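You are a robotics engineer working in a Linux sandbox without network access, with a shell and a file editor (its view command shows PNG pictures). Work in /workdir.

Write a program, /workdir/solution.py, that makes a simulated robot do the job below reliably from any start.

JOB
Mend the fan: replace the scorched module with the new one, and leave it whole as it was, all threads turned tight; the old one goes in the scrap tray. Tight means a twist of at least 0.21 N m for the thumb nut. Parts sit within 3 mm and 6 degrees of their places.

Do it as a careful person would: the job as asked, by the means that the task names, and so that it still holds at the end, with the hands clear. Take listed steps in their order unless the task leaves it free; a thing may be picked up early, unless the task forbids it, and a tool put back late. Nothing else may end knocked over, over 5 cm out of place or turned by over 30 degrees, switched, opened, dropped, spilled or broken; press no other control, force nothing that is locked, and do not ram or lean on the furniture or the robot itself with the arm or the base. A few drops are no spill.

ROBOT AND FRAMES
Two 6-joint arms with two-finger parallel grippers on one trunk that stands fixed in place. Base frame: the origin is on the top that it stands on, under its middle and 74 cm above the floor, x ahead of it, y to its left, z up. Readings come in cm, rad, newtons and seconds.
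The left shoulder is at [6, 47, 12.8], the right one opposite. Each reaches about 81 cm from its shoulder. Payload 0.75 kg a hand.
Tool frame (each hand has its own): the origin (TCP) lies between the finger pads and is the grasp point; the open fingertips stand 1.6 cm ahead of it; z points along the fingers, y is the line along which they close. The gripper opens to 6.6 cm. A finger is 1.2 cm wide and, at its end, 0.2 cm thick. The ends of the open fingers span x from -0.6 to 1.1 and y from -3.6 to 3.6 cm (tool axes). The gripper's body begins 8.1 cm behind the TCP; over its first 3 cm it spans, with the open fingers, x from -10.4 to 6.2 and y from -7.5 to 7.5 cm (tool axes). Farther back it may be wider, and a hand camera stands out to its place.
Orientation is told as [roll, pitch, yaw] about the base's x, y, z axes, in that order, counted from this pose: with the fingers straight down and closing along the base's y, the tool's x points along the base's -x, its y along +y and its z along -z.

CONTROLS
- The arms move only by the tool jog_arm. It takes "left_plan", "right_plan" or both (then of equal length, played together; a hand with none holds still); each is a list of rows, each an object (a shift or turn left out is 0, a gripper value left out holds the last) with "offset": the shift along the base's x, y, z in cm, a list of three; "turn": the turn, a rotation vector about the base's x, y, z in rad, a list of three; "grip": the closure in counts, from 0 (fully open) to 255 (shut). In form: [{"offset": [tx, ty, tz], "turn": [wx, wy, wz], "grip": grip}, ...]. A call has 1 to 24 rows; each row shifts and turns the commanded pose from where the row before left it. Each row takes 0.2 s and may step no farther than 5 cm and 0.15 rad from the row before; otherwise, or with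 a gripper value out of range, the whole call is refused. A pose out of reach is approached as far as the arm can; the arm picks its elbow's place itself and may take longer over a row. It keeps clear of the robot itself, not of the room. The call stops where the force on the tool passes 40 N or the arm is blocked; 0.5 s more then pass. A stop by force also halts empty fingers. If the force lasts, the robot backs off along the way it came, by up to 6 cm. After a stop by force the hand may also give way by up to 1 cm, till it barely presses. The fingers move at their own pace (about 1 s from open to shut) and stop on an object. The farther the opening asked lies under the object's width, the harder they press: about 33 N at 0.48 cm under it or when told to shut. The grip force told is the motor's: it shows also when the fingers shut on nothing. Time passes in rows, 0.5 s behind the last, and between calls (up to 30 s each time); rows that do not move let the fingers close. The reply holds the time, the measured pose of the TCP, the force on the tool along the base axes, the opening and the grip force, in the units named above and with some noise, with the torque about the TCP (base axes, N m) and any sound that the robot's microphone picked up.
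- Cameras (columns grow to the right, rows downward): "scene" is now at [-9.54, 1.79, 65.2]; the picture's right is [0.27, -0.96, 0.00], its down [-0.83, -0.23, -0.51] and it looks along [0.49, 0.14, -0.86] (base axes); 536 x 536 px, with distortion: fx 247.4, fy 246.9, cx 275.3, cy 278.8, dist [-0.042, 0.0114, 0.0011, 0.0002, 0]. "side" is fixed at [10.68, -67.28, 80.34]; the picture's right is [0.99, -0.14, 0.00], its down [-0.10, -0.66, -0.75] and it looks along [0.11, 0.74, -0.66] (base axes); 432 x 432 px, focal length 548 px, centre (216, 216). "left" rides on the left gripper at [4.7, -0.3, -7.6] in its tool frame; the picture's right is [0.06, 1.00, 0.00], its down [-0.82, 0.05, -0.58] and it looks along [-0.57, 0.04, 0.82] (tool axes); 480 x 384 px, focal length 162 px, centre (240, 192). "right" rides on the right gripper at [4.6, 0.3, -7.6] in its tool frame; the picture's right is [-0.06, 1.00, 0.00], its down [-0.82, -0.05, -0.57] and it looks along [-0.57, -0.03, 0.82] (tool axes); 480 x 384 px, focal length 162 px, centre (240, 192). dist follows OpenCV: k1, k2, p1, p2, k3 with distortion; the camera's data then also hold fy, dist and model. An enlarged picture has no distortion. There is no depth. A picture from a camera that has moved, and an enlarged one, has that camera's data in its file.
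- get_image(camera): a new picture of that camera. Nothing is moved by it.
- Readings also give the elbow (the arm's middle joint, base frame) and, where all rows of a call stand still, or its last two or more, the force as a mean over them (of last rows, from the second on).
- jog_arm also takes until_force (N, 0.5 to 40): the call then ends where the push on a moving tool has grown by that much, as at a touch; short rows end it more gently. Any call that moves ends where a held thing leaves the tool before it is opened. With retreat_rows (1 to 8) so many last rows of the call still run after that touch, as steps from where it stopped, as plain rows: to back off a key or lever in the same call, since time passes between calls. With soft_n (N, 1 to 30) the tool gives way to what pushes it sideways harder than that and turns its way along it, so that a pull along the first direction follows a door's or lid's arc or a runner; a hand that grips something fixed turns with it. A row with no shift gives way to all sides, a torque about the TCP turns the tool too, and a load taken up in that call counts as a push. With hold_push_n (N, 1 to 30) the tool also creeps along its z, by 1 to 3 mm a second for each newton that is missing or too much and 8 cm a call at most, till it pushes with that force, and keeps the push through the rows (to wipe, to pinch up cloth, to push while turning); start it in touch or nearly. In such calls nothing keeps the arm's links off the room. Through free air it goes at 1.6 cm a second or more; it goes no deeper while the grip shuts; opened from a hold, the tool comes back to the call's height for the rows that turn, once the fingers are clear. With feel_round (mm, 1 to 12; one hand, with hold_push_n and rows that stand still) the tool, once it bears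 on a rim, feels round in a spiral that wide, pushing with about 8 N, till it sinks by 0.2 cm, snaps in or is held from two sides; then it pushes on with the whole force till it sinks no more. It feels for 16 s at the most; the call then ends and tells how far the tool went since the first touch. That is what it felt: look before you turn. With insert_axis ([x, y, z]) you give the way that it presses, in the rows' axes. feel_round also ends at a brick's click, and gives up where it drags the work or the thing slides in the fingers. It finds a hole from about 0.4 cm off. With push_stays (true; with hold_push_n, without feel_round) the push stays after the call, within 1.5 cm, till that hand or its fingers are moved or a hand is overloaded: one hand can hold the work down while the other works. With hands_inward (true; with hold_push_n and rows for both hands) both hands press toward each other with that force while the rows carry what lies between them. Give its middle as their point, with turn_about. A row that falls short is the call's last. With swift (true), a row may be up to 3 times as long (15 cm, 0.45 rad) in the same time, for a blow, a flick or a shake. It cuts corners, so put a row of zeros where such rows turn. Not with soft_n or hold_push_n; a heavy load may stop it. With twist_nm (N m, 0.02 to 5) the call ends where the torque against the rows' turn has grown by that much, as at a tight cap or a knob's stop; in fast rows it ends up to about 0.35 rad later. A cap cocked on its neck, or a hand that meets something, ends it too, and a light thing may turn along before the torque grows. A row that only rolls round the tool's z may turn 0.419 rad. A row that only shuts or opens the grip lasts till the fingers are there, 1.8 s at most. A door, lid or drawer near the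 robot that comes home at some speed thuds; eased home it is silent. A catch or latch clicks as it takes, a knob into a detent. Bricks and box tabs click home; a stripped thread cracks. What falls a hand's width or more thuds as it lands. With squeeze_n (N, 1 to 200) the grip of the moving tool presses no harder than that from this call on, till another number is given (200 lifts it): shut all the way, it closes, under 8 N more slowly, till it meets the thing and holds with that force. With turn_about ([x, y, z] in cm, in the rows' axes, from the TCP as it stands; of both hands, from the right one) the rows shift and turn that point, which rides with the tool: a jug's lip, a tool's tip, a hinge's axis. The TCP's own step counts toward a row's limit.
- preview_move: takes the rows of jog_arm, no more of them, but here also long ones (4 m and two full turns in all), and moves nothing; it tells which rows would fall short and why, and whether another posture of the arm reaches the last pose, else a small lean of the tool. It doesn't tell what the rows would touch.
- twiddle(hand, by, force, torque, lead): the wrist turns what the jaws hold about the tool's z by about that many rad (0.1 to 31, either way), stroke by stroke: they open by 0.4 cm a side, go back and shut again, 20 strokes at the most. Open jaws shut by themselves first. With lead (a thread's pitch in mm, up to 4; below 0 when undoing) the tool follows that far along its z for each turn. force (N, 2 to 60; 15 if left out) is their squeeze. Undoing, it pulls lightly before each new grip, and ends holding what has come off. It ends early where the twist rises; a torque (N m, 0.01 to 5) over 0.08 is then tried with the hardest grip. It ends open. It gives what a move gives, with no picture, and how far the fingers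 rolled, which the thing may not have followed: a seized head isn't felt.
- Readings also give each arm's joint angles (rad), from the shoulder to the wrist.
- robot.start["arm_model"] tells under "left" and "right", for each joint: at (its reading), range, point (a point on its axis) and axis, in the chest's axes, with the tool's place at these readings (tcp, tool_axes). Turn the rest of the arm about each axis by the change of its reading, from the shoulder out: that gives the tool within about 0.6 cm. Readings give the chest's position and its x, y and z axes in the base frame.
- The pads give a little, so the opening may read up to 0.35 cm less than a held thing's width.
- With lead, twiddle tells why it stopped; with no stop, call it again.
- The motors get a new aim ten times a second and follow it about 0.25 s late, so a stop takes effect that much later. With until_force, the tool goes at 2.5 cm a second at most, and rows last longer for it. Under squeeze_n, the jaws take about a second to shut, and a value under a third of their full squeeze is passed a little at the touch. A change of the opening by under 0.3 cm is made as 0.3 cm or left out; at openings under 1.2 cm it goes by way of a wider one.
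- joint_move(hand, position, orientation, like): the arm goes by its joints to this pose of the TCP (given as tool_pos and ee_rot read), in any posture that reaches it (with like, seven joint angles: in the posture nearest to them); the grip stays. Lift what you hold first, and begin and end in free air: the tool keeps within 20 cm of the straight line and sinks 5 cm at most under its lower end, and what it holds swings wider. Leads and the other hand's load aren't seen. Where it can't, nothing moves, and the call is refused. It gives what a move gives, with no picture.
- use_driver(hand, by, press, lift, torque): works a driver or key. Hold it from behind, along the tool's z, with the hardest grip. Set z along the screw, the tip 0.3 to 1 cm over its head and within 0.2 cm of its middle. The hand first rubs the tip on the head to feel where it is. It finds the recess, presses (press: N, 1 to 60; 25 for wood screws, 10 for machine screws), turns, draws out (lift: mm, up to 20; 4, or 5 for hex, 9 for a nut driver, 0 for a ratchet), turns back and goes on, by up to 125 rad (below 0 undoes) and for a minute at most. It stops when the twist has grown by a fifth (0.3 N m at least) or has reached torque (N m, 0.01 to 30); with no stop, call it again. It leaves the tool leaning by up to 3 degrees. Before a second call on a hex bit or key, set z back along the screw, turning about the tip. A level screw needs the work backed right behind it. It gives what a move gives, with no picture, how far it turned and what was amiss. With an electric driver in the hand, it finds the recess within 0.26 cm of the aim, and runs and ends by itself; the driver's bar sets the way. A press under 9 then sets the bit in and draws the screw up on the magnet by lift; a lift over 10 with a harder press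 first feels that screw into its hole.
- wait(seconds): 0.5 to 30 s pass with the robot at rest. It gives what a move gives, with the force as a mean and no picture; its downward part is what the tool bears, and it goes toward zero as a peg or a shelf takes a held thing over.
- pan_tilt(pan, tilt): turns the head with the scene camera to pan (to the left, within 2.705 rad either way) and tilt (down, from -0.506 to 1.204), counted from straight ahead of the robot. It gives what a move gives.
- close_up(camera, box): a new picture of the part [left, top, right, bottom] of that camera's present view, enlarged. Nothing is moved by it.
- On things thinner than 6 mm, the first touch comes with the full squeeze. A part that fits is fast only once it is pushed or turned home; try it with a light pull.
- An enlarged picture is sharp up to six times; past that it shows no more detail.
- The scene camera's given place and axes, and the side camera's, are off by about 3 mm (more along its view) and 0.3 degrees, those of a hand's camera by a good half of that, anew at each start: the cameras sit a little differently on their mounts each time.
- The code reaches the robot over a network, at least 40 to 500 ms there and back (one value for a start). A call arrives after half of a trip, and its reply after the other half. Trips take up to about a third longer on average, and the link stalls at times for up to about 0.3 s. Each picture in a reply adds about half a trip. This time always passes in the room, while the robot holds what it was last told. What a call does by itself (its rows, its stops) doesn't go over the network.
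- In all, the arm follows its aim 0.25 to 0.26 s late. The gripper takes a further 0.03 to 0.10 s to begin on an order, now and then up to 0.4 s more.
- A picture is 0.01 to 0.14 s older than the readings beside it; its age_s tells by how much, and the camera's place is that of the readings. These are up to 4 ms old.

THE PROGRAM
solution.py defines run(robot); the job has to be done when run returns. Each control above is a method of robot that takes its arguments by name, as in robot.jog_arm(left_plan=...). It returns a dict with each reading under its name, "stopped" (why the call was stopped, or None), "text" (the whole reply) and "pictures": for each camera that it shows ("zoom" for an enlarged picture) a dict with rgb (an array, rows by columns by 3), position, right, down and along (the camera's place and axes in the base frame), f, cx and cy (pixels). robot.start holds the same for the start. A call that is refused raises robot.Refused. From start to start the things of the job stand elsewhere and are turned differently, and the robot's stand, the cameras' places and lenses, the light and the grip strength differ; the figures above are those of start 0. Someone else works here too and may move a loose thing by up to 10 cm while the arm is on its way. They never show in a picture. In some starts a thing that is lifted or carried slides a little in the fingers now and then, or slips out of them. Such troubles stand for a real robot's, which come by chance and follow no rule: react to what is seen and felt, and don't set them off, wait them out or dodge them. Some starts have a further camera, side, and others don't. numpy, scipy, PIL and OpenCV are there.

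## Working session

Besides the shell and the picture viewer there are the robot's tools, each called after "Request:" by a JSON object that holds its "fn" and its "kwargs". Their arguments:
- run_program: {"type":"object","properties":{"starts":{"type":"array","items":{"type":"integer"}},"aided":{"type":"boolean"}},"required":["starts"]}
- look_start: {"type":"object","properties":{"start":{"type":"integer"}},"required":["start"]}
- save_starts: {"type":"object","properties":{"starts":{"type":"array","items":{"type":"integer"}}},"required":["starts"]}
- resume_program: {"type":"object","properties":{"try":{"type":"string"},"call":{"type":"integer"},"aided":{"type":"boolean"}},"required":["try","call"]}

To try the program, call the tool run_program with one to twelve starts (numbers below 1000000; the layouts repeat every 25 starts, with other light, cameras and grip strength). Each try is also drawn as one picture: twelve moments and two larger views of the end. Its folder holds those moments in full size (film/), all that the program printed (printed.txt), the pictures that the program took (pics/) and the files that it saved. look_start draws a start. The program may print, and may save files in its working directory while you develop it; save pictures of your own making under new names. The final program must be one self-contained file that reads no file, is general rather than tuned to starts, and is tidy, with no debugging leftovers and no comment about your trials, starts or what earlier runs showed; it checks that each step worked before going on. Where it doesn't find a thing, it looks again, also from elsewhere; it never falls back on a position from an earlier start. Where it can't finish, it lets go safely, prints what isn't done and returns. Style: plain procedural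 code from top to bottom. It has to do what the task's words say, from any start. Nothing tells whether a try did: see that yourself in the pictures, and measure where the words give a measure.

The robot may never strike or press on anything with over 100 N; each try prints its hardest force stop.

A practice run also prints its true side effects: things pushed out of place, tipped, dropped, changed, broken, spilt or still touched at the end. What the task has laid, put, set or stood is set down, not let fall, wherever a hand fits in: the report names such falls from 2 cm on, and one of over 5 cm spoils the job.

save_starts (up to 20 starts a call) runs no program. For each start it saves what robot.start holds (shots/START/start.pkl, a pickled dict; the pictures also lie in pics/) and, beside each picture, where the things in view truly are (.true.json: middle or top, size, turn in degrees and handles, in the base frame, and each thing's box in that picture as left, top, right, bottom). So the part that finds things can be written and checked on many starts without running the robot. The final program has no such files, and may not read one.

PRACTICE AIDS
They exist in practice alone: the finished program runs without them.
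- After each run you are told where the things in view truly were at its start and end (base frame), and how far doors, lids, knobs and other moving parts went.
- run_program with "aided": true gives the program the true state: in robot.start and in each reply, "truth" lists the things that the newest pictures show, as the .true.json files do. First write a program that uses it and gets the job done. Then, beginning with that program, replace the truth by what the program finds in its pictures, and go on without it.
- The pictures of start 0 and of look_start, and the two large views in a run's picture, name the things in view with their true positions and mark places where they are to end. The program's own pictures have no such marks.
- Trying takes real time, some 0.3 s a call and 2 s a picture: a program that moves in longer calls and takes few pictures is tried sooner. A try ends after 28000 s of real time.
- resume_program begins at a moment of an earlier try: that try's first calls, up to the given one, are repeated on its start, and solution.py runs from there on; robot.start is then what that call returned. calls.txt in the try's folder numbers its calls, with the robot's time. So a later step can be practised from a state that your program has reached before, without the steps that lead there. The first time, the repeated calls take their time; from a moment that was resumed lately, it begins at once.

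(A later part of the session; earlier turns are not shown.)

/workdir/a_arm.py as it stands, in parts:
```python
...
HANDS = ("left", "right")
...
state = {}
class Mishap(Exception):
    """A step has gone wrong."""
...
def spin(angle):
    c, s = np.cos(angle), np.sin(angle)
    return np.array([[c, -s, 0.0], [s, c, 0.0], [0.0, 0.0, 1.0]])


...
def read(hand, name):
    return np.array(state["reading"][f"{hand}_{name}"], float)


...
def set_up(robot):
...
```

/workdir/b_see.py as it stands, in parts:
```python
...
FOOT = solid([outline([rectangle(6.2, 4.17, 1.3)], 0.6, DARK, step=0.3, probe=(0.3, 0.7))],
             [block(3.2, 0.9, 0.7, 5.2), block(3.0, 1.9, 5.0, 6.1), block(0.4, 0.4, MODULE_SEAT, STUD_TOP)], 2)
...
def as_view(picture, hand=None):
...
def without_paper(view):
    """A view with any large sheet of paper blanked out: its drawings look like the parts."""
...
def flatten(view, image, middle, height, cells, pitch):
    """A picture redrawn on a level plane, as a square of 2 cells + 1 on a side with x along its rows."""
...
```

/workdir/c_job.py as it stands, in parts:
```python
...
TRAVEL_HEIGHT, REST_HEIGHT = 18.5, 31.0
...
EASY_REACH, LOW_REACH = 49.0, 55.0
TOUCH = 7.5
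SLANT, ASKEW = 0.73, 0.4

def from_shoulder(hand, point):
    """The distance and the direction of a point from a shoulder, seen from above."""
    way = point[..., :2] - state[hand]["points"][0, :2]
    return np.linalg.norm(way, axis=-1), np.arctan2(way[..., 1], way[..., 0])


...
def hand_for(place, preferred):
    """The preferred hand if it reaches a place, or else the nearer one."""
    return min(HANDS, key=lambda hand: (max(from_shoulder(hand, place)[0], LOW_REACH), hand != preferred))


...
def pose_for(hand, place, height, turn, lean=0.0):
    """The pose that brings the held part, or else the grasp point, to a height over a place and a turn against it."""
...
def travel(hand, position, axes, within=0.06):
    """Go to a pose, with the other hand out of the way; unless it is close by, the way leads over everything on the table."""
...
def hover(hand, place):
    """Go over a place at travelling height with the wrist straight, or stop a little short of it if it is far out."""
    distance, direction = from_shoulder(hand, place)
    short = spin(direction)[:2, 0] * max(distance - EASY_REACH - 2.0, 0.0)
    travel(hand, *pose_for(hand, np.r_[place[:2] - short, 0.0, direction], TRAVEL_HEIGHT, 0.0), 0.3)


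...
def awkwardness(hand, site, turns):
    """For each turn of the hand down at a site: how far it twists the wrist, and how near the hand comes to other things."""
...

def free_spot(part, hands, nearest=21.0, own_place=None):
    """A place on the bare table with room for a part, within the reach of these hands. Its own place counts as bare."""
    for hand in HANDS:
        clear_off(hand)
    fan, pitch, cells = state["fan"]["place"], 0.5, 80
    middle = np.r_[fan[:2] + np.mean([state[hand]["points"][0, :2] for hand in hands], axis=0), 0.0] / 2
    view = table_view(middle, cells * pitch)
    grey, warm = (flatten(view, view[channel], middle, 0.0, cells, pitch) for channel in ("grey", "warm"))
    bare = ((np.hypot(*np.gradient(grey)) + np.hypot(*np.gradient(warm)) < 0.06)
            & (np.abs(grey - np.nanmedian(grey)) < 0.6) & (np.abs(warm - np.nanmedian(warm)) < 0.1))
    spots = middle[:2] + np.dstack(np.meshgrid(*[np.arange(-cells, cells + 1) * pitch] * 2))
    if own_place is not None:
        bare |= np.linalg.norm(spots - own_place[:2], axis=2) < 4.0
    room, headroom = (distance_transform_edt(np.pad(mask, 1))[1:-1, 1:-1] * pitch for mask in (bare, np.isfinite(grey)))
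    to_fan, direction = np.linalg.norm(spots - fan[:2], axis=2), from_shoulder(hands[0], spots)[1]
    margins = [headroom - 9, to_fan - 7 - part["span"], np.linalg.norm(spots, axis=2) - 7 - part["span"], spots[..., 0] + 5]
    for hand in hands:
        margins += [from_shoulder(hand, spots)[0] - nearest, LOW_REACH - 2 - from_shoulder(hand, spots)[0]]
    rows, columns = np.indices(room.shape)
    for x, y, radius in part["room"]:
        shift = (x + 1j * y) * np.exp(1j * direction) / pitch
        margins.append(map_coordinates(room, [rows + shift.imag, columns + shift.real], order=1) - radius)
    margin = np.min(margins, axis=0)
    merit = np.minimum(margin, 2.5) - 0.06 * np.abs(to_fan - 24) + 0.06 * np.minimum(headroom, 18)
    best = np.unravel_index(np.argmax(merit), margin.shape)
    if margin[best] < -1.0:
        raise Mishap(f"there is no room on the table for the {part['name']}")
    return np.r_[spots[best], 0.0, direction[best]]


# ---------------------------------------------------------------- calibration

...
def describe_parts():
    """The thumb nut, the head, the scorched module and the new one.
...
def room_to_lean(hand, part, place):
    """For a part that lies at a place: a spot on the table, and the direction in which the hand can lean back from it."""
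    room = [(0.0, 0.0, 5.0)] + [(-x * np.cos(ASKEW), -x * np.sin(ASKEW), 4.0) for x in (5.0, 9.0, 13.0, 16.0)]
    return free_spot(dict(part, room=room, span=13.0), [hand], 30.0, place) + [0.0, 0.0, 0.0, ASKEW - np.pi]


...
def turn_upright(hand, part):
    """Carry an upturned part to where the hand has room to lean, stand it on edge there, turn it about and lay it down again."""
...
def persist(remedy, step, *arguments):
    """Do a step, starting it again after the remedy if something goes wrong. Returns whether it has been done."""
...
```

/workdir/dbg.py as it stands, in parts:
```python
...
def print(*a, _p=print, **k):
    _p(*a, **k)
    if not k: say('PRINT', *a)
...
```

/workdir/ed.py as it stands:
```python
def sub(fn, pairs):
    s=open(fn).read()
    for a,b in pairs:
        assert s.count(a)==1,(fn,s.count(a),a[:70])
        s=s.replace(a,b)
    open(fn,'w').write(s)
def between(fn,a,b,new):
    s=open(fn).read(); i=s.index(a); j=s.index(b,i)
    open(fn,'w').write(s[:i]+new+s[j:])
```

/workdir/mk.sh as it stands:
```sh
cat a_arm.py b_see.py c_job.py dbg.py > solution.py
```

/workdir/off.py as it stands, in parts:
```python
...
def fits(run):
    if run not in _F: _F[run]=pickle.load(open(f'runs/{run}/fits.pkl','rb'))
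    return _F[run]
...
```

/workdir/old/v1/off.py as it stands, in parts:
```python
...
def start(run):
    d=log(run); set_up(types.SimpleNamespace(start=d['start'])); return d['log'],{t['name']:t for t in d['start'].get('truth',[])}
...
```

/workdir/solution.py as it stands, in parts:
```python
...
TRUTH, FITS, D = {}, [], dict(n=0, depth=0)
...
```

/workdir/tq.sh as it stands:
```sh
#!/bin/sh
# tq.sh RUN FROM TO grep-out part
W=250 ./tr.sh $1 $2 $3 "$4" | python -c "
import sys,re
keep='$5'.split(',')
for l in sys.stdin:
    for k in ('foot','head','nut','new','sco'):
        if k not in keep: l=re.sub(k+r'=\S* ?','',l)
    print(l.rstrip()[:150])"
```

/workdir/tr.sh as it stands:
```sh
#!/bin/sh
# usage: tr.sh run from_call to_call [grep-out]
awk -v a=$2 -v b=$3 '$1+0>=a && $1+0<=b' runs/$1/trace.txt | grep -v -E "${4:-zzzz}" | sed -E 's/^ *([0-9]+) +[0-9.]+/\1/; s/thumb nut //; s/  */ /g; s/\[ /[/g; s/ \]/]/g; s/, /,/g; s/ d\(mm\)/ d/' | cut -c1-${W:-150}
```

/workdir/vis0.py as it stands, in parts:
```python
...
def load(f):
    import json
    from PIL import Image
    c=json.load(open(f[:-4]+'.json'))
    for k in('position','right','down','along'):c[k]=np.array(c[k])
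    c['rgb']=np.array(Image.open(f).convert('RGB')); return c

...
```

```bash
cd /workdir && python - <<'EOF'
import pickle
for r in ('051_start1211','030_start1030','028_start1006'):
    try: F=pickle.load(open(f'runs/{r}/fits.pkl','rb'))
    except Exception as e: print(e); continue
    seen=set()
    for i,f in enumerate(F):
        t=f['truth'].get('stove fan head')
        if t and 80<t.get('tilt',0)<100 and str(t['centre']) not in seen:
            seen.add(str(t['centre'])); print(r,i,{k:v for k,v in t.items() if k!='box'})
    print({k:v for k,v in F[0]['truth']['stove fan head'].items() if k!='box'})
EOF
ls runs/030_start1030 runs/030_start1030/pics | head; grep "cand\|PLACE" runs/051*/trace.txt | cut -c5-120; tail -16 runs/051_start1211/trace.txt | cut -c1-130
```

```text
051_start1211 25 {'name': 'stove fan head', 'centre': [28.8, 54.8, 4.0], 'size': [15.2, 7.9, 4.5], 'yaw': 91.0, 'tilt': 90, 'foot_top_z': [0.0, 7.9]}
{'name': 'stove fan head', 'centre': [11.1, 30.4, 9.0], 'size': [15.2, 7.9, 4.5], 'yaw': 174.0, 'tilt': 0, 'foot_top_z': [6.8, 11.3]}
030_start1030 25 {'name': 'stove fan head', 'centre': [34.9, 38.5, 4.5], 'size': [15.2, 7.9, 4.5], 'yaw': -19.0, 'tilt': 90, 'foot_top_z': [-4.0, 13.0]}
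{'name': 'stove fan head', 'centre': [16.8, 8.9, 9.0], 'size': [15.2, 7.9, 4.5], 'yaw': -136.0, 'tilt': 0, 'foot_top_z': [6.8, 11.3]}
028_start1006 85 {'name': 'stove fan head', 'centre': [21.5, 51.2, 4.5], 'size': [15.2, 7.9, 4.5], 'yaw': 87.0, 'tilt': 90, 'foot_top_z': [-4.0, 13.0]}
{'name': 'stove fan head', 'centre': [26.9, 12.1, 9.0], 'size': [15.2, 7.9, 4.5], 'yaw': -118.0, 'tilt': 0, 'foot_top_z': [6.8, 11.3]}
runs/030_start1030:
calls.txt
film.png
fits.pkl
joints.pkl
moves.txt
printed.txt
solution.py
trace.txt
views.pkl
/051_start1211/trace.txt: 368  524.9  PLACE [28.58 54.87  0.   -1.51]
/051_start1211/trace.txt: 389  550.0  cand [27.98 53.67  0.    2.4 ] 0.84806466
/051_start1211/trace.txt: 389  550.0  cand [32.18 55.47  0.    3.24] 0.54092634
/051_start1211/trace.txt: 389  550.0  cand [43.58 44.97  0.    2.04] 0.5364302
/051_start1211/trace.txt: 391  553.1  cand [28.88 54.27  0.    0.24] 0.61396265
/051_start1211/trace.txt: 391  553.1  cand [26.48 59.67  0.    0.36] 0.6114521
/051_start1211/trace.txt: 391  553.1  cand [33.08 52.47  0.    4.32] 0.5241032
/051_start1213/trace.txt: 352  550.6  PLACE [-0.9  18.93  0.   -2.52]
/051_start1213/trace.txt: 372  576.5  cand [-2.4  17.73  0.    2.4 ] 0.6102746
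/051_start1213/trace.txt: 372  576.5  cand [ 4.5  23.13  0.    5.16] 0.5894029
/051_start1213/trace.txt: 372  576.5  cand [9.3  9.03 0.   0.72] 0.5650785
/051_start1213/trace.txt: 374  582.6  cand [ 0.6  19.83  0.    2.16] 0.6583569
/051_start1213/trace.txt: 374  582.6  cand [7.8  7.23 0.   1.32] 0.62233436
/051_start1213/trace.txt: 374  582.6  cand [12.3  11.13  0.    0.12] 0.532959
/051_start1218/trace.txt: 367  512.5  PLACE [ 0.03 21.28  0.   -1.72]
/051_start1218/trace.txt: 386  532.9  cand [ 8.43 10.48  0.    0.96] 0.5567639
/051_start1218/trace.txt: 386  532.9  cand [-0.27 18.28  0.    3.  ] 0.5495585
/051_start1218/trace.txt: 386  532.9  cand [-1.17 26.68  0.    0.24] 0.59724855
/051_start1218/trace.txt: 388  538.0  cand [ 0.63 27.58  0.    6.  ] 0.5165594
/051_start1218/trace.txt: 388  538.0  cand [ 0.33 21.88  0.    3.  ] 0.5295589
/051_start1218/trace.txt: 388  538.0  cand [ 8.13 11.08  0.    1.08] 0.58190286
 391  553.1  search left [31.58 51.87] 13.0
 391  553.1  cand [28.88 54.27  0.    0.24] 0.61396265
 391  553.1  cand [26.48 59.67  0.    0.36] 0.6114521
 391  553.1  cand [33.08 52.47  0.    4.32] 0.5241032
 394  560.0  fit#25 2 at [29.05 54.42 -0.59] d(mm) [ 4.76 -4.51 -5.89] dyaw 1.8 tilt [ 0. -0.] sc 0.32 sh 0.57
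 396  563.3  fit#26 2 at [28.85 54.79  0.01] d(mm) [ 2.78 -0.73  0.11] dyaw 1.8 tilt [ 0. -0.] sc 0.40 sh 0.72
 398  566.5  fit#27 2 at [28.94 54.31 -0.  ] d(mm) [ 3.65 -5.57 -0.02] dyaw 2.1 tilt [0. 0.] sc 0.29 sh 0.60
 401  574.1  fit#28 2 at [28.81 54.88  0.  ] d(mm) [2.31 0.17 0.01] dyaw 1.7 tilt [0. 0.] sc 0.39 sh 0.69
 403  577.4  fit#29 2 at [28.79 55.38  0.  ] d(mm) [2.15 5.15 0.  ] dyaw 1.9 tilt [ 0. -0.] sc 0.43 sh 0.74
 406  581.0  fit#30 2 at [28.74 55.39 -0.  ] d(mm) [ 1.61  5.21 -0.01] dyaw 1.9 tilt [ 0. -0.] sc 0.44 sh 0.72
 411  588.5  fit#31 2 at [28.64 55.36  0.08] d(mm) [0.67 4.98 0.76] dyaw 2.1 tilt [-0. -0.] sc 0.43 sh 0.67
 413  590.8  fit#32 2 at [28.68 55.02  0.16] d(mm) [1.07 1.54 1.58] dyaw 1.5 tilt [0. 0.] sc 0.53 sh 0.54
 419  603.9  fit#33 2 at [28.83 54.83  0.01] d(mm) [ 2.49 -0.39  0.14] dyaw 1.9 tilt [-0.  0.] sc 0.39 sh 0.69
 423  610.3  fit#34 2 at [28.78 54.38  0.07] d(mm) [ 2.02 -4.85  0.73] dyaw 2.1 tilt [ 0. -0.] sc 0.40 sh 0.67
 425  612.5  fit#35 2 at [28.79 54.41  0.05] d(mm) [ 2.16 -4.59  0.47] dyaw 2.3 tilt [ 0. -0.] sc 0.46 sh 0.55
 427  620.7  END foot=[11.0, 29.0, 6.1]/177.0 head=[28.8, 54.8, 4.0]/91.0T90 nut=[31.0, 41.7, 0.8]/27.0 new=[1.2, 17.2, 1.7]/-155.ls: cannot access 'runs/030_start1030/pics': No such file or directory
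```

```bash
cd /workdir && ls shots | tr '\n' ' '; ls shots/5 shots/5/pics; python - <<'EOF'
import pickle
s=pickle.load(open('/workdir/shots/5/start.pkl','rb'))
p=s['pictures']['scene']; print({k:(v if k!='rgb' else v.shape) for k,v in p.items()})
EOF
cat shots/5/pics/*scene.true.json | head -c 600
```

```text
0 1 10 11 12 13 14 15 16 17 18 19 2 20 21 22 23 24 3 4 5 6 7 8 9 shots/5:
pics
start.pkl

shots/5/pics:
000_left.json
000_left.png
000_left.true.json
000_right.json
000_right.png
000_right.true.json
000_scene.json
000_scene.png
000_scene.true.json
000_side.json
000_side.png
000_side.true.json
{'position': array([-10.36,   2.96,  64.76]), 'right': array([ 0.4637, -0.886 ,  0.    ]), 'down': array([-0.7882, -0.4125, -0.4567]), 'along': array([ 0.4046,  0.2118, -0.8896]), 'f': 300.2, 'cx': 275.3, 'cy': 278.8, 'fy': 299.6, 'dist': array([-0.042 ,  0.0114,  0.0011,  0.0002,  0.    ]), 'model': 'radial', 'age_s': 0.03, 'rgb': (536, 536, 3)}
{"time_s": 0.0, "things": [{"name": "stove fan foot", "centre": [18.0, 7.6, 6.1], "size": [12.4, 8.4, 12.2], "yaw": -136.0, "tilt": 0, "foot_top_z": [0.0, 12.2], "box": [290, 278, 338, 329]}, {"name": "new module", "centre": [5.6, 8.8, 1.7], "size": [4.4, 4.4, 0.6], "yaw": -150.0, "tilt": 0, "foot_top_z": [1.4, 2.0], "box": [274, 334, 296, 355]}, {"name": "stove fan head", "centre": [16.8, 8.9, 9.0], "size": [15.2, 7.9, 4.5], "yaw": -136.0, "tilt": 0, "foot_top_z": [6.8, 11.3], "box": [284, 259, 335, 324]}, {"name": "thumb nut", "centre": [18.0, 7.6, 12.0], "size": [3.0, 3.0, 1.6], "yaw": -136
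```

```bash
cd /workdir && cat > t15.py <<'EOF'
import pickle,json,types
src=''.join(open(f).read() for f in ('a_arm.py','b_see.py','c_job.py'))
src=src.replace('''    if margin[best] < -1.0:
        raise Mishap(f"there is no room on the table for the {part['name']}")
''','    M[0] = margin[best]\n').replace('''    if own_place is not None:
''','''    for b in BLOCK: bare &= np.linalg.norm(spots - b[:2], axis=2) > 2.5
    if own_place is not None:
''')
M=[0];BLOCK=[]
exec(src)
np.set_printoptions(precision=1,suppress=True,linewidth=200)
def clear_off(h): pass
for s in range(25):
    st=pickle.load(open(f'shots/{s}/start.pkl','rb')); p=st['pictures']['scene']
    K=np.array([[p['f'],0,p['cx']],[0,p['fy'],p['cy']],[0,0,1]])
    V=without_paper(as_view(dict(p,rgb=cv2.undistort(p['rgb'],K,p['dist']))))
    table_view=lambda *a:V
    set_up(types.SimpleNamespace(start=st))
    T={t['name']:t for t in json.load(open(f'shots/{s}/pics/000_scene.true.json'))['things']}
    state['fan']=dict(place=np.r_[T['stove fan foot']['centre'][:2],0,0])
    hand=min(HANDS,key=lambda h:from_shoulder(h,state['fan']['place'])[0])
    nut,head,*_=describe_parts()
    out=[]
    BLOCK.clear(); spot=free_spot(nut,[hand])
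    for blocked in (0,1):
        BLOCK[:]=[spot]*blocked; row=[]
        for ASKEW in (0.4,-0.4,0.9,-0.9,1.3,-1.3):
            room_to_lean(hand,nut,None); row.append(M[0])
        out.append(np.array(row))
    print(s,hand[0],*out)
EOF
python t15.py
```

```text
0 l [2.5 1.9 2.5 1.9 1.3 1.1] [ 2.5  2.5 -1.   2.5 -1.   1.3]
1 l [2.6 2.6 2.5 2.6 0.8 1.5] [2.6 2.6 2.5 2.6 0.8 1.5]
2 l [ 2.6  2.5  2.1  2.6 -0.6  1.6] [2.6 2.5 2.1 2.6 0.5 1.6]
3 l [2.5 2.5 2.5 2.5 0.9 1.9] [ 0.5  2.5  0.2  2.5 -0.2  1.8]
4 l [2.2 1.7 2.2 0.9 2.2 0.5] [-0.7  0.5 -1.   0.9  0.1  0.5]
5 l [-0.2  1.7 -0.3  0.2 -0.6 -1. ] [ 0.5  1.7  0.5  0.2 -1.4 -0.7]
6 l [-0.7  2.6 -0.3  1.5 -0.7  0.4] [-0.3  2.6 -0.3  1.5 -0.4  0.4]
7 l [-0.5  2.5  1.4 -0.2  0.4 -0.3] [-0.5  2.5  1.4  0.9  0.4 -0.3]
8 l [2.5 2.6 2.6 2.5 0.9 0.8] [2.5 2.6 2.6 2.5 0.9 0.8]
9 l [2.8 2.7 2.5 2.5 0.1 0.9] [2.8 2.7 2.5 2.5 0.1 0.9]
10 l [2.5 2.5 2.6 2.5 0.9 0.8] [2.5 2.8 2.  1.3 0.8 0.4]
11 l [2.5 2.6 2.5 2.7 1.8 2.5] [2.5 2.5 2.5 2.5 1.8 2.5]
12 l [1.9 2.6 2.2 2.4 0.4 0.4] [ 2.6  2.6  1.   2.4 -0.5  0.7]
13 l [2.5 2.6 2.5 2.4 0.7 0.7] [ 2.5  2.5 -0.5  2.5 -0.4  1. ]
14 l [ 2.4  2.6 -0.2  2.6  0.7  0.9] [ 2.4  2.6 -0.6  2.6  0.7  0.9]
15 l [-0.2  2.6  1.   1.3  0.9  0.6] [1.5 2.6 1.  1.3 0.9 0.6]
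16 l [2.5 2.5 2.6 2.5 0.8 2.5] [2.5 2.5 2.5 2.5 0.7 2.5]
17 l [-0.4  2.8 -0.1  0.9 -0.4 -0.4] [-0.4  2.8 -0.1  0.9 -0.4 -0.4]
18 l [1.4 2.7 2.5 2.7 0.3 0.6] [1.4 2.7 2.5 2.7 0.3 0.6]
19 l [1.5 2.5 2.7 2.6 2.7 2.3] [1.5 2.5 2.7 2.6 2.7 2.3]
20 l [2.5 2.  2.5 2.5 1.  1. ] [2.5 2.  2.5 2.5 1.  1. ]
21 l [2.5 2.6 2.4 2.8 0.6 0.5] [2.5 2.6 2.4 2.8 0.6 0.5]
22 l [0.5 2.5 1.  2.4 2.3 1.7] [0.4 2.5 0.  2.5 2.  0.9]
23 l [ 2.6  2.5 -0.5  2.8 -0.7  1.9] [ 2.6  2.5 -0.7  2.8 -0.9  1.9]
24 l [ 1.   1.9 -0.3  1.4 -0.3  0.9] [ 1.   1.9  1.5  1.4 -0.8  0.9]
```

```bash
cd /workdir && cat > /tmp/e3.py <<'EOF'
from ed import *
between('c_job.py', 'def free_spot(', '# ---------------------------------------------------------------- calibration', '''def free_spot(part, hands, nearest=21.0, turns=(0.0,), own_place=None):
    """A place on the bare table with room for a part, within the reach of these hands. Its own place counts as bare.

    The place's yaw is the direction from the first hand's shoulder, with the best of the turns added.
    """
    for hand in HANDS:
        clear_off(hand)
    fan, pitch, cells = state["fan"]["place"], 0.5, 80
    middle = np.r_[fan[:2] + np.mean([state[hand]["points"][0, :2] for hand in hands], axis=0), 0.0] / 2
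    view = table_view(middle, cells * pitch)
    grey, warm = (flatten(view, view[channel], middle, 0.0, cells, pitch) for channel in ("grey", "warm"))
    bare = ((np.hypot(*np.gradient(grey)) + np.hypot(*np.gradient(warm)) < 0.06)
            & (np.abs(grey - np.nanmedian(grey)) < 0.6) & (np.abs(warm - np.nanmedian(warm)) < 0.1))
    spots = middle[:2] + np.dstack(np.meshgrid(*[np.arange(-cells, cells + 1) * pitch] * 2))
    if own_place is not None:
        bare |= np.linalg.norm(spots - own_place[:2], axis=2) < 4.0
    room, headroom = (distance_transform_edt(np.pad(mask, 1))[1:-1, 1:-1] * pitch for mask in (bare, np.isfinite(grey)))
    to_fan, yaws = np.linalg.norm(spots - fan[:2], axis=2), np.add.outer(turns, from_shoulder(hands[0], spots)[1])
    margins = [headroom - 9, to_fan - 7 - part["span"], np.linalg.norm(spots, axis=2) - 7 - part["span"], spots[..., 0] + 5]
    for hand in hands:
        margins += [from_shoulder(hand, spots)[0] - nearest, LOW_REACH - 2 - from_shoulder(hand, spots)[0]]
    margin, (rows, columns) = np.min(margins, axis=0), np.indices(room.shape)
    for x, y, radius in part["room"]:
        shift = (x + 1j * y) * np.exp(1j * yaws) / pitch
        margin = np.minimum(margin, map_coordinates(room, [rows + shift.imag, columns + shift.real], order=1) - radius)
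    if margin.max() < -1.0:
        raise Mishap(f"there is no room on the table for the {part['name']}")
    merit = np.minimum(margin, 2.5) - 0.06 * np.abs(to_fan - 24) + 0.06 * np.minimum(headroom, 18) - 100 * (margin < -1.0)
    best = np.unravel_index(np.argmax(merit), margin.shape)
    return np.r_[spots[best[1:]], 0.0, yaws[best]]


''')
sub('c_job.py', [('''    room = [(0.0, 0.0, 5.0)] + [(-x * np.cos(ASKEW), -x * np.sin(ASKEW), 4.0) for x in (5.0, 9.0, 13.0, 16.0)]
    return free_spot(dict(part, room=room, span=13.0), [hand], 30.0, place) + [0.0, 0.0, 0.0, ASKEW - np.pi]
''', '''    room = [(0.0, 0.0, 5.0)] + [(x, 0.0, 4.0) for x in (5.0, 9.0, 13.0, 16.0)]
    return free_spot(dict(part, room=room, span=13.0), [hand], 30.0, np.pi + np.array([-0.4, 0.4, -0.7, 0.7]), place)
'''), ('SLANT, ASKEW = 0.73, 0.4', 'SLANT = 0.73'),
('''    """Go over a place at travelling height with the wrist straight, or stop a little short of it if it is far out."""
    distance, direction = from_shoulder(hand, place)
    short = spin(direction)[:2, 0] * max(distance - EASY_REACH - 2.0, 0.0)
    travel(hand, *pose_for(hand, np.r_[place[:2] - short, 0.0, direction], TRAVEL_HEIGHT, 0.0), 0.3)
''', '''    """Go over a place at travelling height, or stop a little short of it if it is far out."""
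    distance, direction = from_shoulder(hand, place)
    over = np.r_[place[:2] - spin(direction)[:2, 0] * max(distance - EASY_REACH - 2.0, 0.0), TRAVEL_HEIGHT, direction]
    turns = [0.0, 0.4, -0.4, 0.8, -0.8]
    travel(hand, *pose_for(hand, over, 0.0, turns[np.argmin(awkwardness(hand, {"place": over}, turns))]), 0.3)
''')])
EOF
python /tmp/e3.py; cat > exp_flip.py <<'EOF'

NAMES = {'thumb nut': 'thumb nut', 'fan head': 'stove fan head'}
_bring = bring
def bring(part, goal):
    if part["name"] not in NAMES: raise KeyboardInterrupt
    _bring(part, goal)
    for k in range(2):
        n = D['n']
        ok = persist(recover, lambda: turn_upright(hand_for(part["site"]["place"], state["worker"]), part))
        t = TRUTH[NAMES[part["name"]]]
        print(part["name"], k, ok, t['centre'], t.get('tilt', 0), "upright" if part["shape"] is part["ways"][0]["shape"] else "upturned", n, D['n'] - n)
        if not ok: raise KeyboardInterrupt
_run2 = _run
def _run(robot):
    try: _run2(robot)
    except KeyboardInterrupt: pass
EOF
sh mk.sh; cat exp_flip.py >> solution.py; sed -i 's/^for s in range(25)/raise SystemExit\nfor s in range(25)/' t15.py; python - <<'EOF'
import pickle,json,types,time
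exec(''.join(open('/workdir/'+f).read() for f in ('a_arm.py','b_see.py','c_job.py')))
np.set_printoptions(precision=1,suppress=True,linewidth=200)
def clear_off(h): pass
for s in (4,5,7):
    st=pickle.load(open(f'/workdir/shots/{s}/start.pkl','rb')); p=st['pictures']['scene']
    K=np.array([[p['f'],0,p['cx']],[0,p['fy'],p['cy']],[0,0,1]])
    V=without_paper(as_view(dict(p,rgb=cv2.undistort(p['rgb'],K,p['dist']))))
    table_view=lambda *a:V
    set_up(types.SimpleNamespace(start=st))
    T={t['name']:t for t in json.load(open(f'/workdir/shots/{s}/pics/000_scene.true.json'))['things']}
    state['fan']=dict(place=np.r_[T['stove fan foot']['centre'][:2],0,0],shape=FOOT); state.update(tray=None,parts=[])
    nut,head,*_=describe_parts()
    t=time.time(); print(s,free_spot(nut,['left']),free_spot(head,['left']),room_to_lean('left',nut,None),time.time()-t)
for xy in ([-6.5,5.2],[5.9,7.3],[10,6],[20,20],[8,-2.5]):
    d=from_shoulder('left',np.array(xy))[1]
    print(xy,awkwardness('left',{'place':np.r_[xy,18.5,d]},[0.0, 0.4, -0.4, 0.8, -0.8]))
EOF
```

```text
4 [14.9 16.   0.  -1.3] [14.9 16.   0.  -1.3] [15.4 16.   0.   2.3] 0.07209134101867676
5 [-2.  20.8  0.  -1.9] [-2.5 19.3  0.  -1.9] [32.  28.3  0.   2.1] 0.0614471435546875
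7 [ 3.9 23.3  0.  -1.7] [ 1.9 23.3  0.  -1.7] [37.9 55.8  0.   3. ] 0.06347060203552246
[-6.5, 5.2] [12.3  3.9 15.1 18.1 13. ]
[5.9, 7.3] [ 3.6  8.5 19.3 10.2 19.8]
[10, 6] [ 0.   0.4  0.4  1.9 12.3]
[20, 20] [0.  0.4 0.4 0.8 0.8]
[8, -2.5] [12.   3.5 14.9  9.6 11.4]
```

Request:
{"fn": "run_program", "kwargs": {"starts": [1205,1207,1204,1217,1224,1213], "aided": true}}

```text
start 1205: the program ran to its end; ended at 1604 s after 911 calls; force stops 0; side effects: none; picture: runs/052_start1205/film.png
truly, at the start (base frame, cm): stove fan foot middle [18.0, 7.6, 6.1], turned -136.0 degrees; new module middle [5.6, 8.8, 1.7], turned -150.0 degrees; stove fan head middle [16.8, 8.9, 9.0], turned -136.0 degrees; thumb nut middle [18.0, 7.6, 12.0], turned -136.0 degrees; scorched module middle [18.0, 7.6, 6.5], turned -136.0 degrees; scrap top [11.7, 27.8, 0.4], turned -163.0 degrees; green swivel arm middle [42.1, 35.0, 1.2], turned -45.0 degrees; left curio cabinet left door middle [43.6, -69.8, 26.0], turned to 0.0 degrees (shut 0.0, open 100.0); scrap tray middle [11.7, 27.8, 1.1], turned -163.0 degrees; blue swivel arm middle [48.4, 41.4, 1.2], turned -45.0 degrees; tower knob middle [41.6, 54.0, 1.2], turned -135.0 degrees; dog biscuit middle [46.6, 58.1, 0.8], turned -135.0 degrees; stove fan leaflet middle [35.0, -2.3, 13.3], turned -131.0 degrees
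truly, at the end (base frame, cm): stove fan foot middle [17.8, 7.8, 6.1], turned -136.0 degrees; new module middle [5.6, 8.8, 1.7], turned -150.0 degrees; stove fan head middle [-5.2, 20.7, 2.2], turned -178.0 degrees; thumb nut middle [33.0, 28.5, 0.8], turned 31.0 degrees; scorched module middle [17.9, 7.8, 6.5], turned -136.0 degrees; scrap top [11.7, 27.8, 0.4], turned -163.0 degrees; module rest middle [5.6, 8.8, 0.7], turned -150.0 degrees; scrap tray middle [11.7, 27.8, 1.1], turned -163.0 degrees; left curio cabinet left door middle [43.6, -69.8, 26.0], turned to 0.0 degrees (shut 0.0, open 100.0)
truly, parts that move: left curio cabinet left door turns from 0 (shut) to 100 (open) degrees: 0 at the start, 0 to 0 on the way, 0 at the end
thumb nut 0 True [32.7, 28.0, 1.0] 178 upturned 234 161
thumb nut 1 True [33.0, 28.5, 0.8] 0 upright 395 155
fan head 0 True [26.6, 27.5, 2.2] 179 upturned 599 159
fan head 1 True [-5.2, 20.7, 2.2] 0 upright 758 153

start 1207: the program ran to its end; ended at 2209 s after 1386 calls; force stops 0; side effects: none; picture: runs/052_start1207/film.png
truly, at the start (base frame, cm): stove fan foot middle [22.8, 7.6, 6.1], turned -165.0 degrees; new module middle [9.3, 12.3, 1.7], turned -145.0 degrees; stove fan head middle [22.4, 9.3, 9.0], turned -165.0 degrees; thumb nut middle [22.8, 7.6, 12.0], turned -165.0 degrees; scrap top [26.3, 35.7, 0.4], turned -137.0 degrees; left curio cabinet left door middle [50.7, -62.7, 26.0], turned to 0.0 degrees (shut 0.0, open 100.0); scrap tray middle [26.3, 35.7, 1.1], turned -137.0 degrees; model car middle [55.5, -52.7, 9.0], turned 120.0 degrees; green swivel arm middle [49.1, 42.1, 1.2], turned -45.0 degrees; tower knob middle [48.7, 61.0, 1.2], turned -135.0 degrees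; blue swivel arm middle [55.5, 48.4, 1.2], turned -45.0 degrees; stove fan leaflet middle [38.4, -4.9, 13.3], turned -134.0 degrees
truly, at the end (base frame, cm): 
truly, parts that move: left curio cabinet left door turns from 0 (shut) to 100 (open) degrees: 0 at the start, 0 to 0 on the way, 0 at the end
thumb nut 0 True [37.4, 54.6, 1.0] 175 upturned 240 154
Trouble: stopped in row 5 (left hand): the held thing left the tool; the commanded pose is now the measured one
Trouble: stopped in row 5 (left hand): the held thing left the tool; the commanded pose is now the measured one
thumb nut 1 True [37.6, 54.5, 1.5] 175 upturned 394 531
Trouble: stopped in row 16 (left hand): the held thing left the tool; the commanded pose is now the measured one
fan head 0 True [22.2, 10.0, 9.0] 0 upturned 983 159
Trouble: the fan head does not lie where it was put
fan head 1 True [22.2, 10.0, 9.0] 0 upright 1142 244

start 1204: the program ran to its end; ended at 1980 s after 1514 calls; force stops 0; side effects: sf head is still touched; picture: runs/052_start1204/film.png
truly, at the start (base frame, cm): stove fan foot middle [32.8, 0.0, 6.1], turned -140.0 degrees; new module middle [32.2, -13.6, 1.7], turned -92.0 degrees; stove fan head middle [31.7, 1.3, 9.0], turned -140.0 degrees; thumb nut middle [32.8, 0.0, 12.0], turned -140.0 degrees; scorched module middle [32.8, 0.0, 6.5], turned -140.0 degrees; scrap top [28.5, 23.5, 0.4], turned -83.0 degrees; module rest middle [32.2, -13.6, 0.7], turned -92.0 degrees; scrap tray middle [28.5, 23.5, 1.1], turned -83.0 degrees; stove fan leaflet middle [60.5, 13.9, 13.3], turned -92.0 degrees; green swivel arm middle [35.0, 44.5, 1.2], turned 0.0 degrees
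truly, at the end (base frame, cm): stove fan foot middle [30.5, -4.2, 6.1], turned -141.0 degrees; new module middle [32.2, -13.6, 1.7], turned -92.0 degrees; stove fan head middle [31.9, -39.4, 28.9], turned 91.0 degrees; thumb nut middle [33.4, -27.9, 0.8], turned 162.0 degrees; scorched module middle [30.5, -4.2, 6.5], turned -141.0 degrees; scrap top [28.5, 23.5, 0.4], turned -83.0 degrees; green swivel arm middle [35.0, 44.5, 1.2], turned 0.0 degrees; blue swivel arm middle [35.0, 53.5, 1.2], turned 0.0 degrees; scrap tray middle [28.5, 23.5, 1.1], turned -83.0 degrees; tower knob middle [21.3, 57.6, 1.2], turned -90.0 degrees; dog biscuit middle [21.9, 64.0, 0.8], turned -90.0 degrees; module rest middle [32.2, -13.6, 0.7], turned -92.0 degrees
Trouble: the fingers have missed the thumb nut
thumb nut 0 True [33.3, -27.9, 0.8] 180 upturned 319 354
thumb nut 1 True [33.4, -27.9, 0.8] 0 upright 673 162
Trouble: the fan head does not come to rest on the table
Trouble: the fan head does not come to rest on the table
Trouble: the fan head does not come to rest on the table
Trouble: the fan head does not come to rest on the table
Trouble: the fan head does not come to rest on the table
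Trouble: the fan head does not come to rest on the table
Trouble: the fan head does not come to rest on the table
Trouble: the fan head does not come to rest on the table
Not done: take the head off; put the scorched module in the tray; put the new module on; put the head back; put the thumb nut back; tighten the thumb nut; check the mended fan
Trouble: the fan head does not come to rest on the table
Trouble: the fan head does not come to rest on the table
Trouble: the fan head does not come to rest on the table
Trouble: the fan head does not come to rest on the table
Trouble: the fan head does not come to rest on the table
Trouble: the fan head does not come to rest on the table
Trouble: the fan head does not come to rest on the table
Trouble: the fan head does not come to rest on the table

start 1217: the program ran to its end; ended at 1665 s after 1184 calls; force stops 0; side effects: none; picture: runs/052_start1217/film.png
truly, at the start (base frame, cm): stove fan foot middle [23.1, 8.9, 6.1], turned -136.0 degrees; new module middle [6.0, 12.2, 1.7], turned -157.0 degrees; stove fan head middle [21.8, 10.2, 9.0], turned -136.0 degrees; thumb nut middle [23.1, 8.9, 12.0], turned -136.0 degrees; scorched module middle [23.1, 8.9, 6.5], turned -136.0 degrees; scrap top [25.3, 36.8, 0.4], turned -111.0 degrees; model car middle [55.5, -52.7, 32.7], turned 155.0 degrees; scrap tray middle [25.3, 36.8, 1.1], turned -111.0 degrees; left curio cabinet left door middle [50.7, -62.7, 26.0], turned to 0.0 degrees (shut 0.0, open 100.0); model truck middle [55.5, -52.7, 56.4], turned -65.0 degrees; green swivel arm middle [49.1, 42.1, 1.2], turned -45.0 degrees; stove fan leaflet middle [29.9, -10.6, 13.3], turned -133.0 degrees; left cabinet fifth shelf left car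 hood middle [58.2, -58.4, 56.1], turned to -0.0 degrees (shut 0.0, open 55.0); module rest middle [6.0, 12.2, 0.7], turned -157.0 degrees; blue swivel arm middle [55.5, 48.4, 1.2], turned -45.0 degrees
truly, at the end (base frame, cm): 
truly, parts that move: left curio cabinet left door turns from 0 (shut) to 100 (open) degrees: 0 at the start, 0 to 0 on the way, 0 at the end; left cabinet fifth shelf left car hood turns from 0 (shut) to 55 (open) degrees: -0 at the start, -0 to -0 on the way, -0 at the end
thumb nut 0 True [44.8, 22.8, 0.8] 180 upturned 213 171
Trouble: the thumb nut is not where it was put
Trouble: the thumb nut is not where it was put
Trouble: the fingers have missed the thumb nut
Trouble: the fingers have missed the thumb nut
Trouble: the thumb nut is not where it was put
Trouble: the thumb nut is not where it was put
Trouble: the thumb nut is not where it was put
Trouble: the thumb nut is not where it was put
thumb nut 1 False [44.6, 22.7, 0.8] 180 upright 384 800

start 1224: the program ran to its end; ended at 1976 s after 1075 calls; force stops 0; side effects: none; picture: runs/052_start1224/film.png
truly, at the start (base frame, cm): stove fan foot middle [22.2, 2.1, 6.1], turned -163.0 degrees; new module middle [10.0, 7.0, 1.7], turned -138.0 degrees; stove fan head middle [21.7, 3.8, 9.0], turned -163.0 degrees; thumb nut middle [22.2, 2.1, 12.0], turned -163.0 degrees; scorched module middle [22.2, 2.1, 6.5], turned -163.0 degrees; scrap top [27.7, 25.9, 0.4], turned -151.0 degrees; stove fan leaflet middle [38.3, -7.2, 13.3], turned -135.0 degrees; scrap tray middle [27.7, 25.9, 1.1], turned -151.0 degrees; module rest middle [10.0, 7.0, 0.7], turned -138.0 degrees; green swivel arm middle [49.1, 42.1, 1.2], turned -45.0 degrees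; blue swivel arm middle [55.5, 48.4, 1.2], turned -45.0 degrees
truly, at the end (base frame, cm): stove fan foot middle [22.1, 2.9, 6.1], turned -162.0 degrees; new module middle [10.0, 7.0, 1.7], turned -138.0 degrees; stove fan head middle [9.5, 19.1, 2.2], turned 166.0 degrees; thumb nut middle [43.6, 31.6, 0.8], turned 142.0 degrees; scorched module middle [22.1, 2.9, 6.5], turned -162.0 degrees; scrap top [27.7, 25.9, 0.4], turned -151.0 degrees; module rest middle [10.0, 7.0, 0.7], turned -138.0 degrees; scrap tray middle [27.7, 25.9, 1.1], turned -151.0 degrees; left curio cabinet left door middle [50.7, -62.7, 26.0], turned to 0.0 degrees (shut 0.0, open 100.0); stove fan leaflet middle [38.3, -7.2, 13.3], turned -135.0 degrees
truly, parts that move: left curio cabinet left door turns from 0 (shut) to 100 (open) degrees: 0 at the start, 0 to 0 on the way, 0 at the end
thumb nut 0 True [43.4, 31.8, 0.8] 178 upturned 255 158
Trouble: the thumb nut is not where it was put
thumb nut 1 True [43.6, 31.6, 0.8] 0 upright 413 258
fan head 0 True [36.2, 39.9, 2.2] 179 upturned 735 172
fan head 1 True [9.5, 19.1, 2.2] 0 upright 907 168

start 1213: the program ran to its end; ended at 2847 s after 1676 calls; force stops 0; side effects: none; picture: runs/052_start1213/film.png
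truly, at the start (base frame, cm): stove fan foot middle [28.3, 15.4, 6.1], turned -117.0 degrees; new module middle [11.2, 7.4, 1.7], turned -117.0 degrees; stove fan head middle [26.7, 16.2, 9.0], turned -117.0 degrees; thumb nut middle [28.3, 15.4, 12.0], turned -117.0 degrees; scrap top [15.4, 27.3, 0.4], turned 92.0 degrees; left curio cabinet left door middle [50.7, -62.7, 26.0], turned to 0.0 degrees (shut 0.0, open 100.0); scrap tray middle [15.4, 27.3, 1.1], turned 92.0 degrees; green swivel arm middle [49.1, 42.1, 1.2], turned -45.0 degrees; stove fan leaflet middle [33.3, -10.0, 13.3], turned -134.0 degrees; module rest middle [11.2, 7.4, 0.7], turned -117.0 degrees; blue swivel arm middle [55.5, 48.4, 1.2], turned -45.0 degrees
truly, at the end (base frame, cm): 
truly, parts that move: left curio cabinet left door turns from 0 (shut) to 100 (open) degrees: 0 at the start, 0 to 0 on the way, 0 at the end
thumb nut 0 True [37.8, 37.1, 0.8] 180 upturned 231 172
Trouble: stopped in row 5 (left hand): the held thing left the tool; the commanded pose is now the measured one
Trouble: stopped in row 5 (left hand): the held thing left the tool; the commanded pose is now the measured one
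Trouble: the thumb nut is not where it was put
Trouble: stopped in row 4 (left hand): the held thing left the tool; the commanded pose is now the measured one
Trouble: stopped in row 7 (left hand): the held thing left the tool; the commanded pose is now the measured one
thumb nut 1 True [37.8, 37.1, 1.0] 178 upturned 403 875
fan head 0 True [26.9, 15.7, 9.0] 0 upturned 1339 168
fan head 1 True [26.9, 15.7, 9.0] 0 upright 1507 169
```

```bash
cd /workdir && ./tq.sh 052_start1204 835 1000 'zzz' head | grep -v "search" | head -50
```

```text
835 < shows_top True
835 < locate head=[29.3,-2.7,9.0]/-141.0
835 PRINT 1 True [33.4,-27.9,0.8] 0 upright 673 162
840 < free_spot [10.31 -17.16 0. 1.43]
840 > take fan head
848 fit#51 3 at [30.63 -4.2 -0.22] d [0.3 1.12 -0.84] dyaw -0.1 tilt [0.11 0.04] sc 0.90 sh 0.91
855 fit#52 3 at [30.6 -4.26 -0.15] d [-0.27 -0.59 0.64] dyaw -0.1 tilt [0.05 -0.01] sc 0.95 sh 0.96
859 fit#53 3 at [30.62 -4.29 -0.13] d [0.15 -0.35 0.28] dyaw 0.0 tilt [-0.01 -0.01] sc 0.78 sh 0.88
866 < grasp fan head w 5.36 tcp [30.6 -4.19 10.69] F [-1.5 -3. 1.7] Tz -0.02
879 < lift side [1.12 -0.16] tcp [30.73 -4.31 16.98] F [-6.4 -11.5 -6.5] Tz 0.03
879 < take head=[29.5,-2.9,15.3]/-141.0
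879 > set_down
885 fit#54 2 at [0. 0. -4.06] d [0. 0. 0.] dyaw 0.0 tilt [0. 0.] sc 0.87 sh 0.00
885 fit#55 2 at [0.01 -0.04 -4.22] d [0.08 -0.43 4.35] dyaw 0.4 tilt [0. -0.49] sc 0.74 sh 0.50
885 fit#56 2 at [0.29 0.31 -5.31] d [2.89 3.1 -0.52] dyaw -1.6 tilt [-0.03 -0.17] sc 0.31 sh 0.29
885 fit#57 2 at [0.2 0.75 -9.12] d [1.98 7.52 -32.58] dyaw -0.1 tilt [-0.19 0.21] sc 0.07 sh 0.73
885 < lower left -2.10 side [2.52 6.83] tcp [10.26 -17.19 8.02] F [-1.5 -6.6 -2.3] Tz 0.03
887 < lower left 0.06 side [-0.98 -1.87] tcp [9.91 -18.06 7.68] F [-0.2 -1.7 -1.] Tz -0.05
887 PRINT Trouble: the fan head does not come to rest on the table
887 > recover
903 < lift side [-0.5 0.3] tcp [9.87 -18.04 18.59] F [0.2 2.1 -7.7] Tz 0.01
908 < free_spot [10.32 -17.15 0. 1.43]
908 > set_down
914 fit#58 2 at [0.32 0.85 -9.24] d [1.18 1.01 -1.26] dyaw 0.0 tilt [-0.23 -0.19] sc 0.04 sh 0.73
919 < lower left 0.04 side [-0.25 -0.93] tcp [9.86 -18.04 10.28] F [0.6 1.2 1.3] Tz 0.05
929 < lower left 0.05 side [0.15 -0.63] tcp [9.9 -18.01 7.79] F [1.3 0.3 1.8] Tz 0.05
929 PRINT Trouble: the fan head does not come to rest on the table
929 > recover
945 < lift side [0.9 0.] tcp [9.99 -18.01 18.56] F [-0.6 0.6 -7.] Tz 0.0
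950 < free_spot [10.32 -17.15 0. 1.43]
950 > set_down
956 fit#59 2 at [0.4 0.85 -9.26] d [0.8 -0.03 -0.19] dyaw 0.4 tilt [-0.22 0.21] sc 0.04 sh 0.61
956 fit#60 2 at [0.41 0.81 -9.49] d [0.94 -0.4 3.49] dyaw 0.6 tilt [-0.21 1.14] sc 0.03 sh 0.67
961 < lower left 0.07 side [-0.79 -0.92] tcp [9.71 -17.98 10.56] F [0.5 1.1 1.5] Tz 0.01
971 < lower left 0.07 side [0.01 -0.12] tcp [9.79 -17.9 8.06] F [-0.2 1. 3.] Tz 0.05
971 PRINT Trouble: the fan head does not come to rest on the table
971 > recover
987 < lift side [-0.4 0.3] tcp [9.7 -17.86 18.58] F [-0.1 2.1 -6.3] Tz -0.02
992 < free_spot [10.32 -17.15 0. 1.43]
992 > set_down
997 fit#61 2 at [1.1 0.84 -9.4] d [6.94 0.31 0.94] dyaw 0.3 tilt [-0.22 3.57] sc 0.03 sh 0.71
```

```bash
cd /workdir && ./tq.sh 052_start1213 340 900 'zzz' nut | grep "free_spot\|< grasp\|< roll_over\|PRINT\|< locate\|< set_down" | cut -c1-135 | head -50
```

```text
340 < grasp w 1.57 tcp [37.11 36.66 2.7] F [1.2 0.5 4.5] Tz 0.04 nut=[37.4,37.3,1.5]/-30.0T90
357 < roll_over nut=[36.9,36.5,1.5]/-40.0T90
369 < grasp w 2.9 tcp [35.69 37.81 2.15] F [0.2 -1.4 1.6] Tz 0.17 nut=[37.3,37.0,1.5]/-129.0T90
390 < roll_over nut=[37.8,37.1,0.8]/-38.0T180
403 < locate nut=[37.8,37.1,0.8]/-38.0T180
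403 PRINT 0 True [37.8,37.1,0.8] 180 upturned 231 172
408 < free_spot [37.19 36.66 0. 2.42]
426 < grasp w 2.94 tcp [37.74 36.85 1.86] F [-0.6 0.3 4.5] Tz -0.04 nut=[37.8,37.1,0.8]/-38.0T180
452 < set_down nut=[37.2,36.9,0.8]/-156.0T180
477 < grasp w 2.94 tcp [35.81 37.73 1.65] F [-0.4 -0.2 3.9] Tz 0.02 nut=[37.4,37.0,0.8]/-157.0T180
499 < roll_over nut=[37.8,37.1,1.6]/49.0T90
509 < grasp w 1.57 tcp [37.1 36.62 2.86] F [0.5 -0.5 5.] Tz -0.09 nut=[37.4,37.2,1.5]/51.0T89
529 < roll_over nut=[37.1,36.3,1.6]/-129.0T90
539 < grasp w 2.92 tcp [35.64 37.86 2.36] F [-0.9 2.1 4.1] Tz -0.21 nut=[37.5,36.8,1.5]/-131.0T90
540 PRINT Trouble: stopped in row 5 (left hand): the held thing left the tool; the commanded pose is now the measured one
578 < free_spot [35.19 35.16 0. 2.36]
587 < grasp w 2.92 tcp [37.07 36.52 2.59] F [5.9 -2.5 0.] Tz -0.03 nut=[37.2,36.6,1.5]/-130.0T90
626 < locate nut=[35.5,35.2,0.8]/78.0
626 < locate nut=[35.5,35.2,0.8]/78.0
631 < free_spot [37.19 36.66 0. 2.42]
652 < grasp w 2.92 tcp [35.69 34.82 2.29] F [0.9 0.7 2.4] Tz 0.03 nut=[35.5,35.2,0.8]/78.0
675 < set_down nut=[37.2,36.9,0.8]/-39.0
700 < grasp w 2.9 tcp [35.65 37.65 1.51] F [1.6 -0.6 0.7] Tz 0.08 nut=[37.2,36.9,0.8]/-39.0
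722 < roll_over nut=[37.6,36.8,1.6]/50.0T90
731 < grasp w 1.57 tcp [37.17 36.57 2.7] F [2.1 -0.5 4.8] Tz 0.05 nut=[37.3,37.0,1.6]/51.0T90
732 PRINT Trouble: stopped in row 5 (left hand): the held thing left the tool; the commanded pose is now the measured one
765 < free_spot [37.19 36.66 0. 2.42]
774 < grasp w 2.92 tcp [39.38 40.07 2.58] F [-2.1 0.7 3.8] Tz -0.06 nut=[39.7,39.9,1.5]/-133.0T90
813 < locate nut=[37.0,36.8,0.8]/82.0
813 < locate nut=[37.0,36.8,0.8]/82.0
818 < free_spot [37.19 36.66 0. 2.42]
836 < grasp w 2.98 tcp [37. 36.52 2.19] F [7.2 -3.6 -0.1] Tz 0.06 nut=[37.0,36.8,0.8]/82.0
859 < set_down nut=[37.3,36.9,0.8]/-31.0
867 PRINT Trouble: the is not where it was put
895 < locate nut=[37.4,44.9,0.8]/-28.0
900 < free_spot [37.19 36.66 0. 2.42]
```

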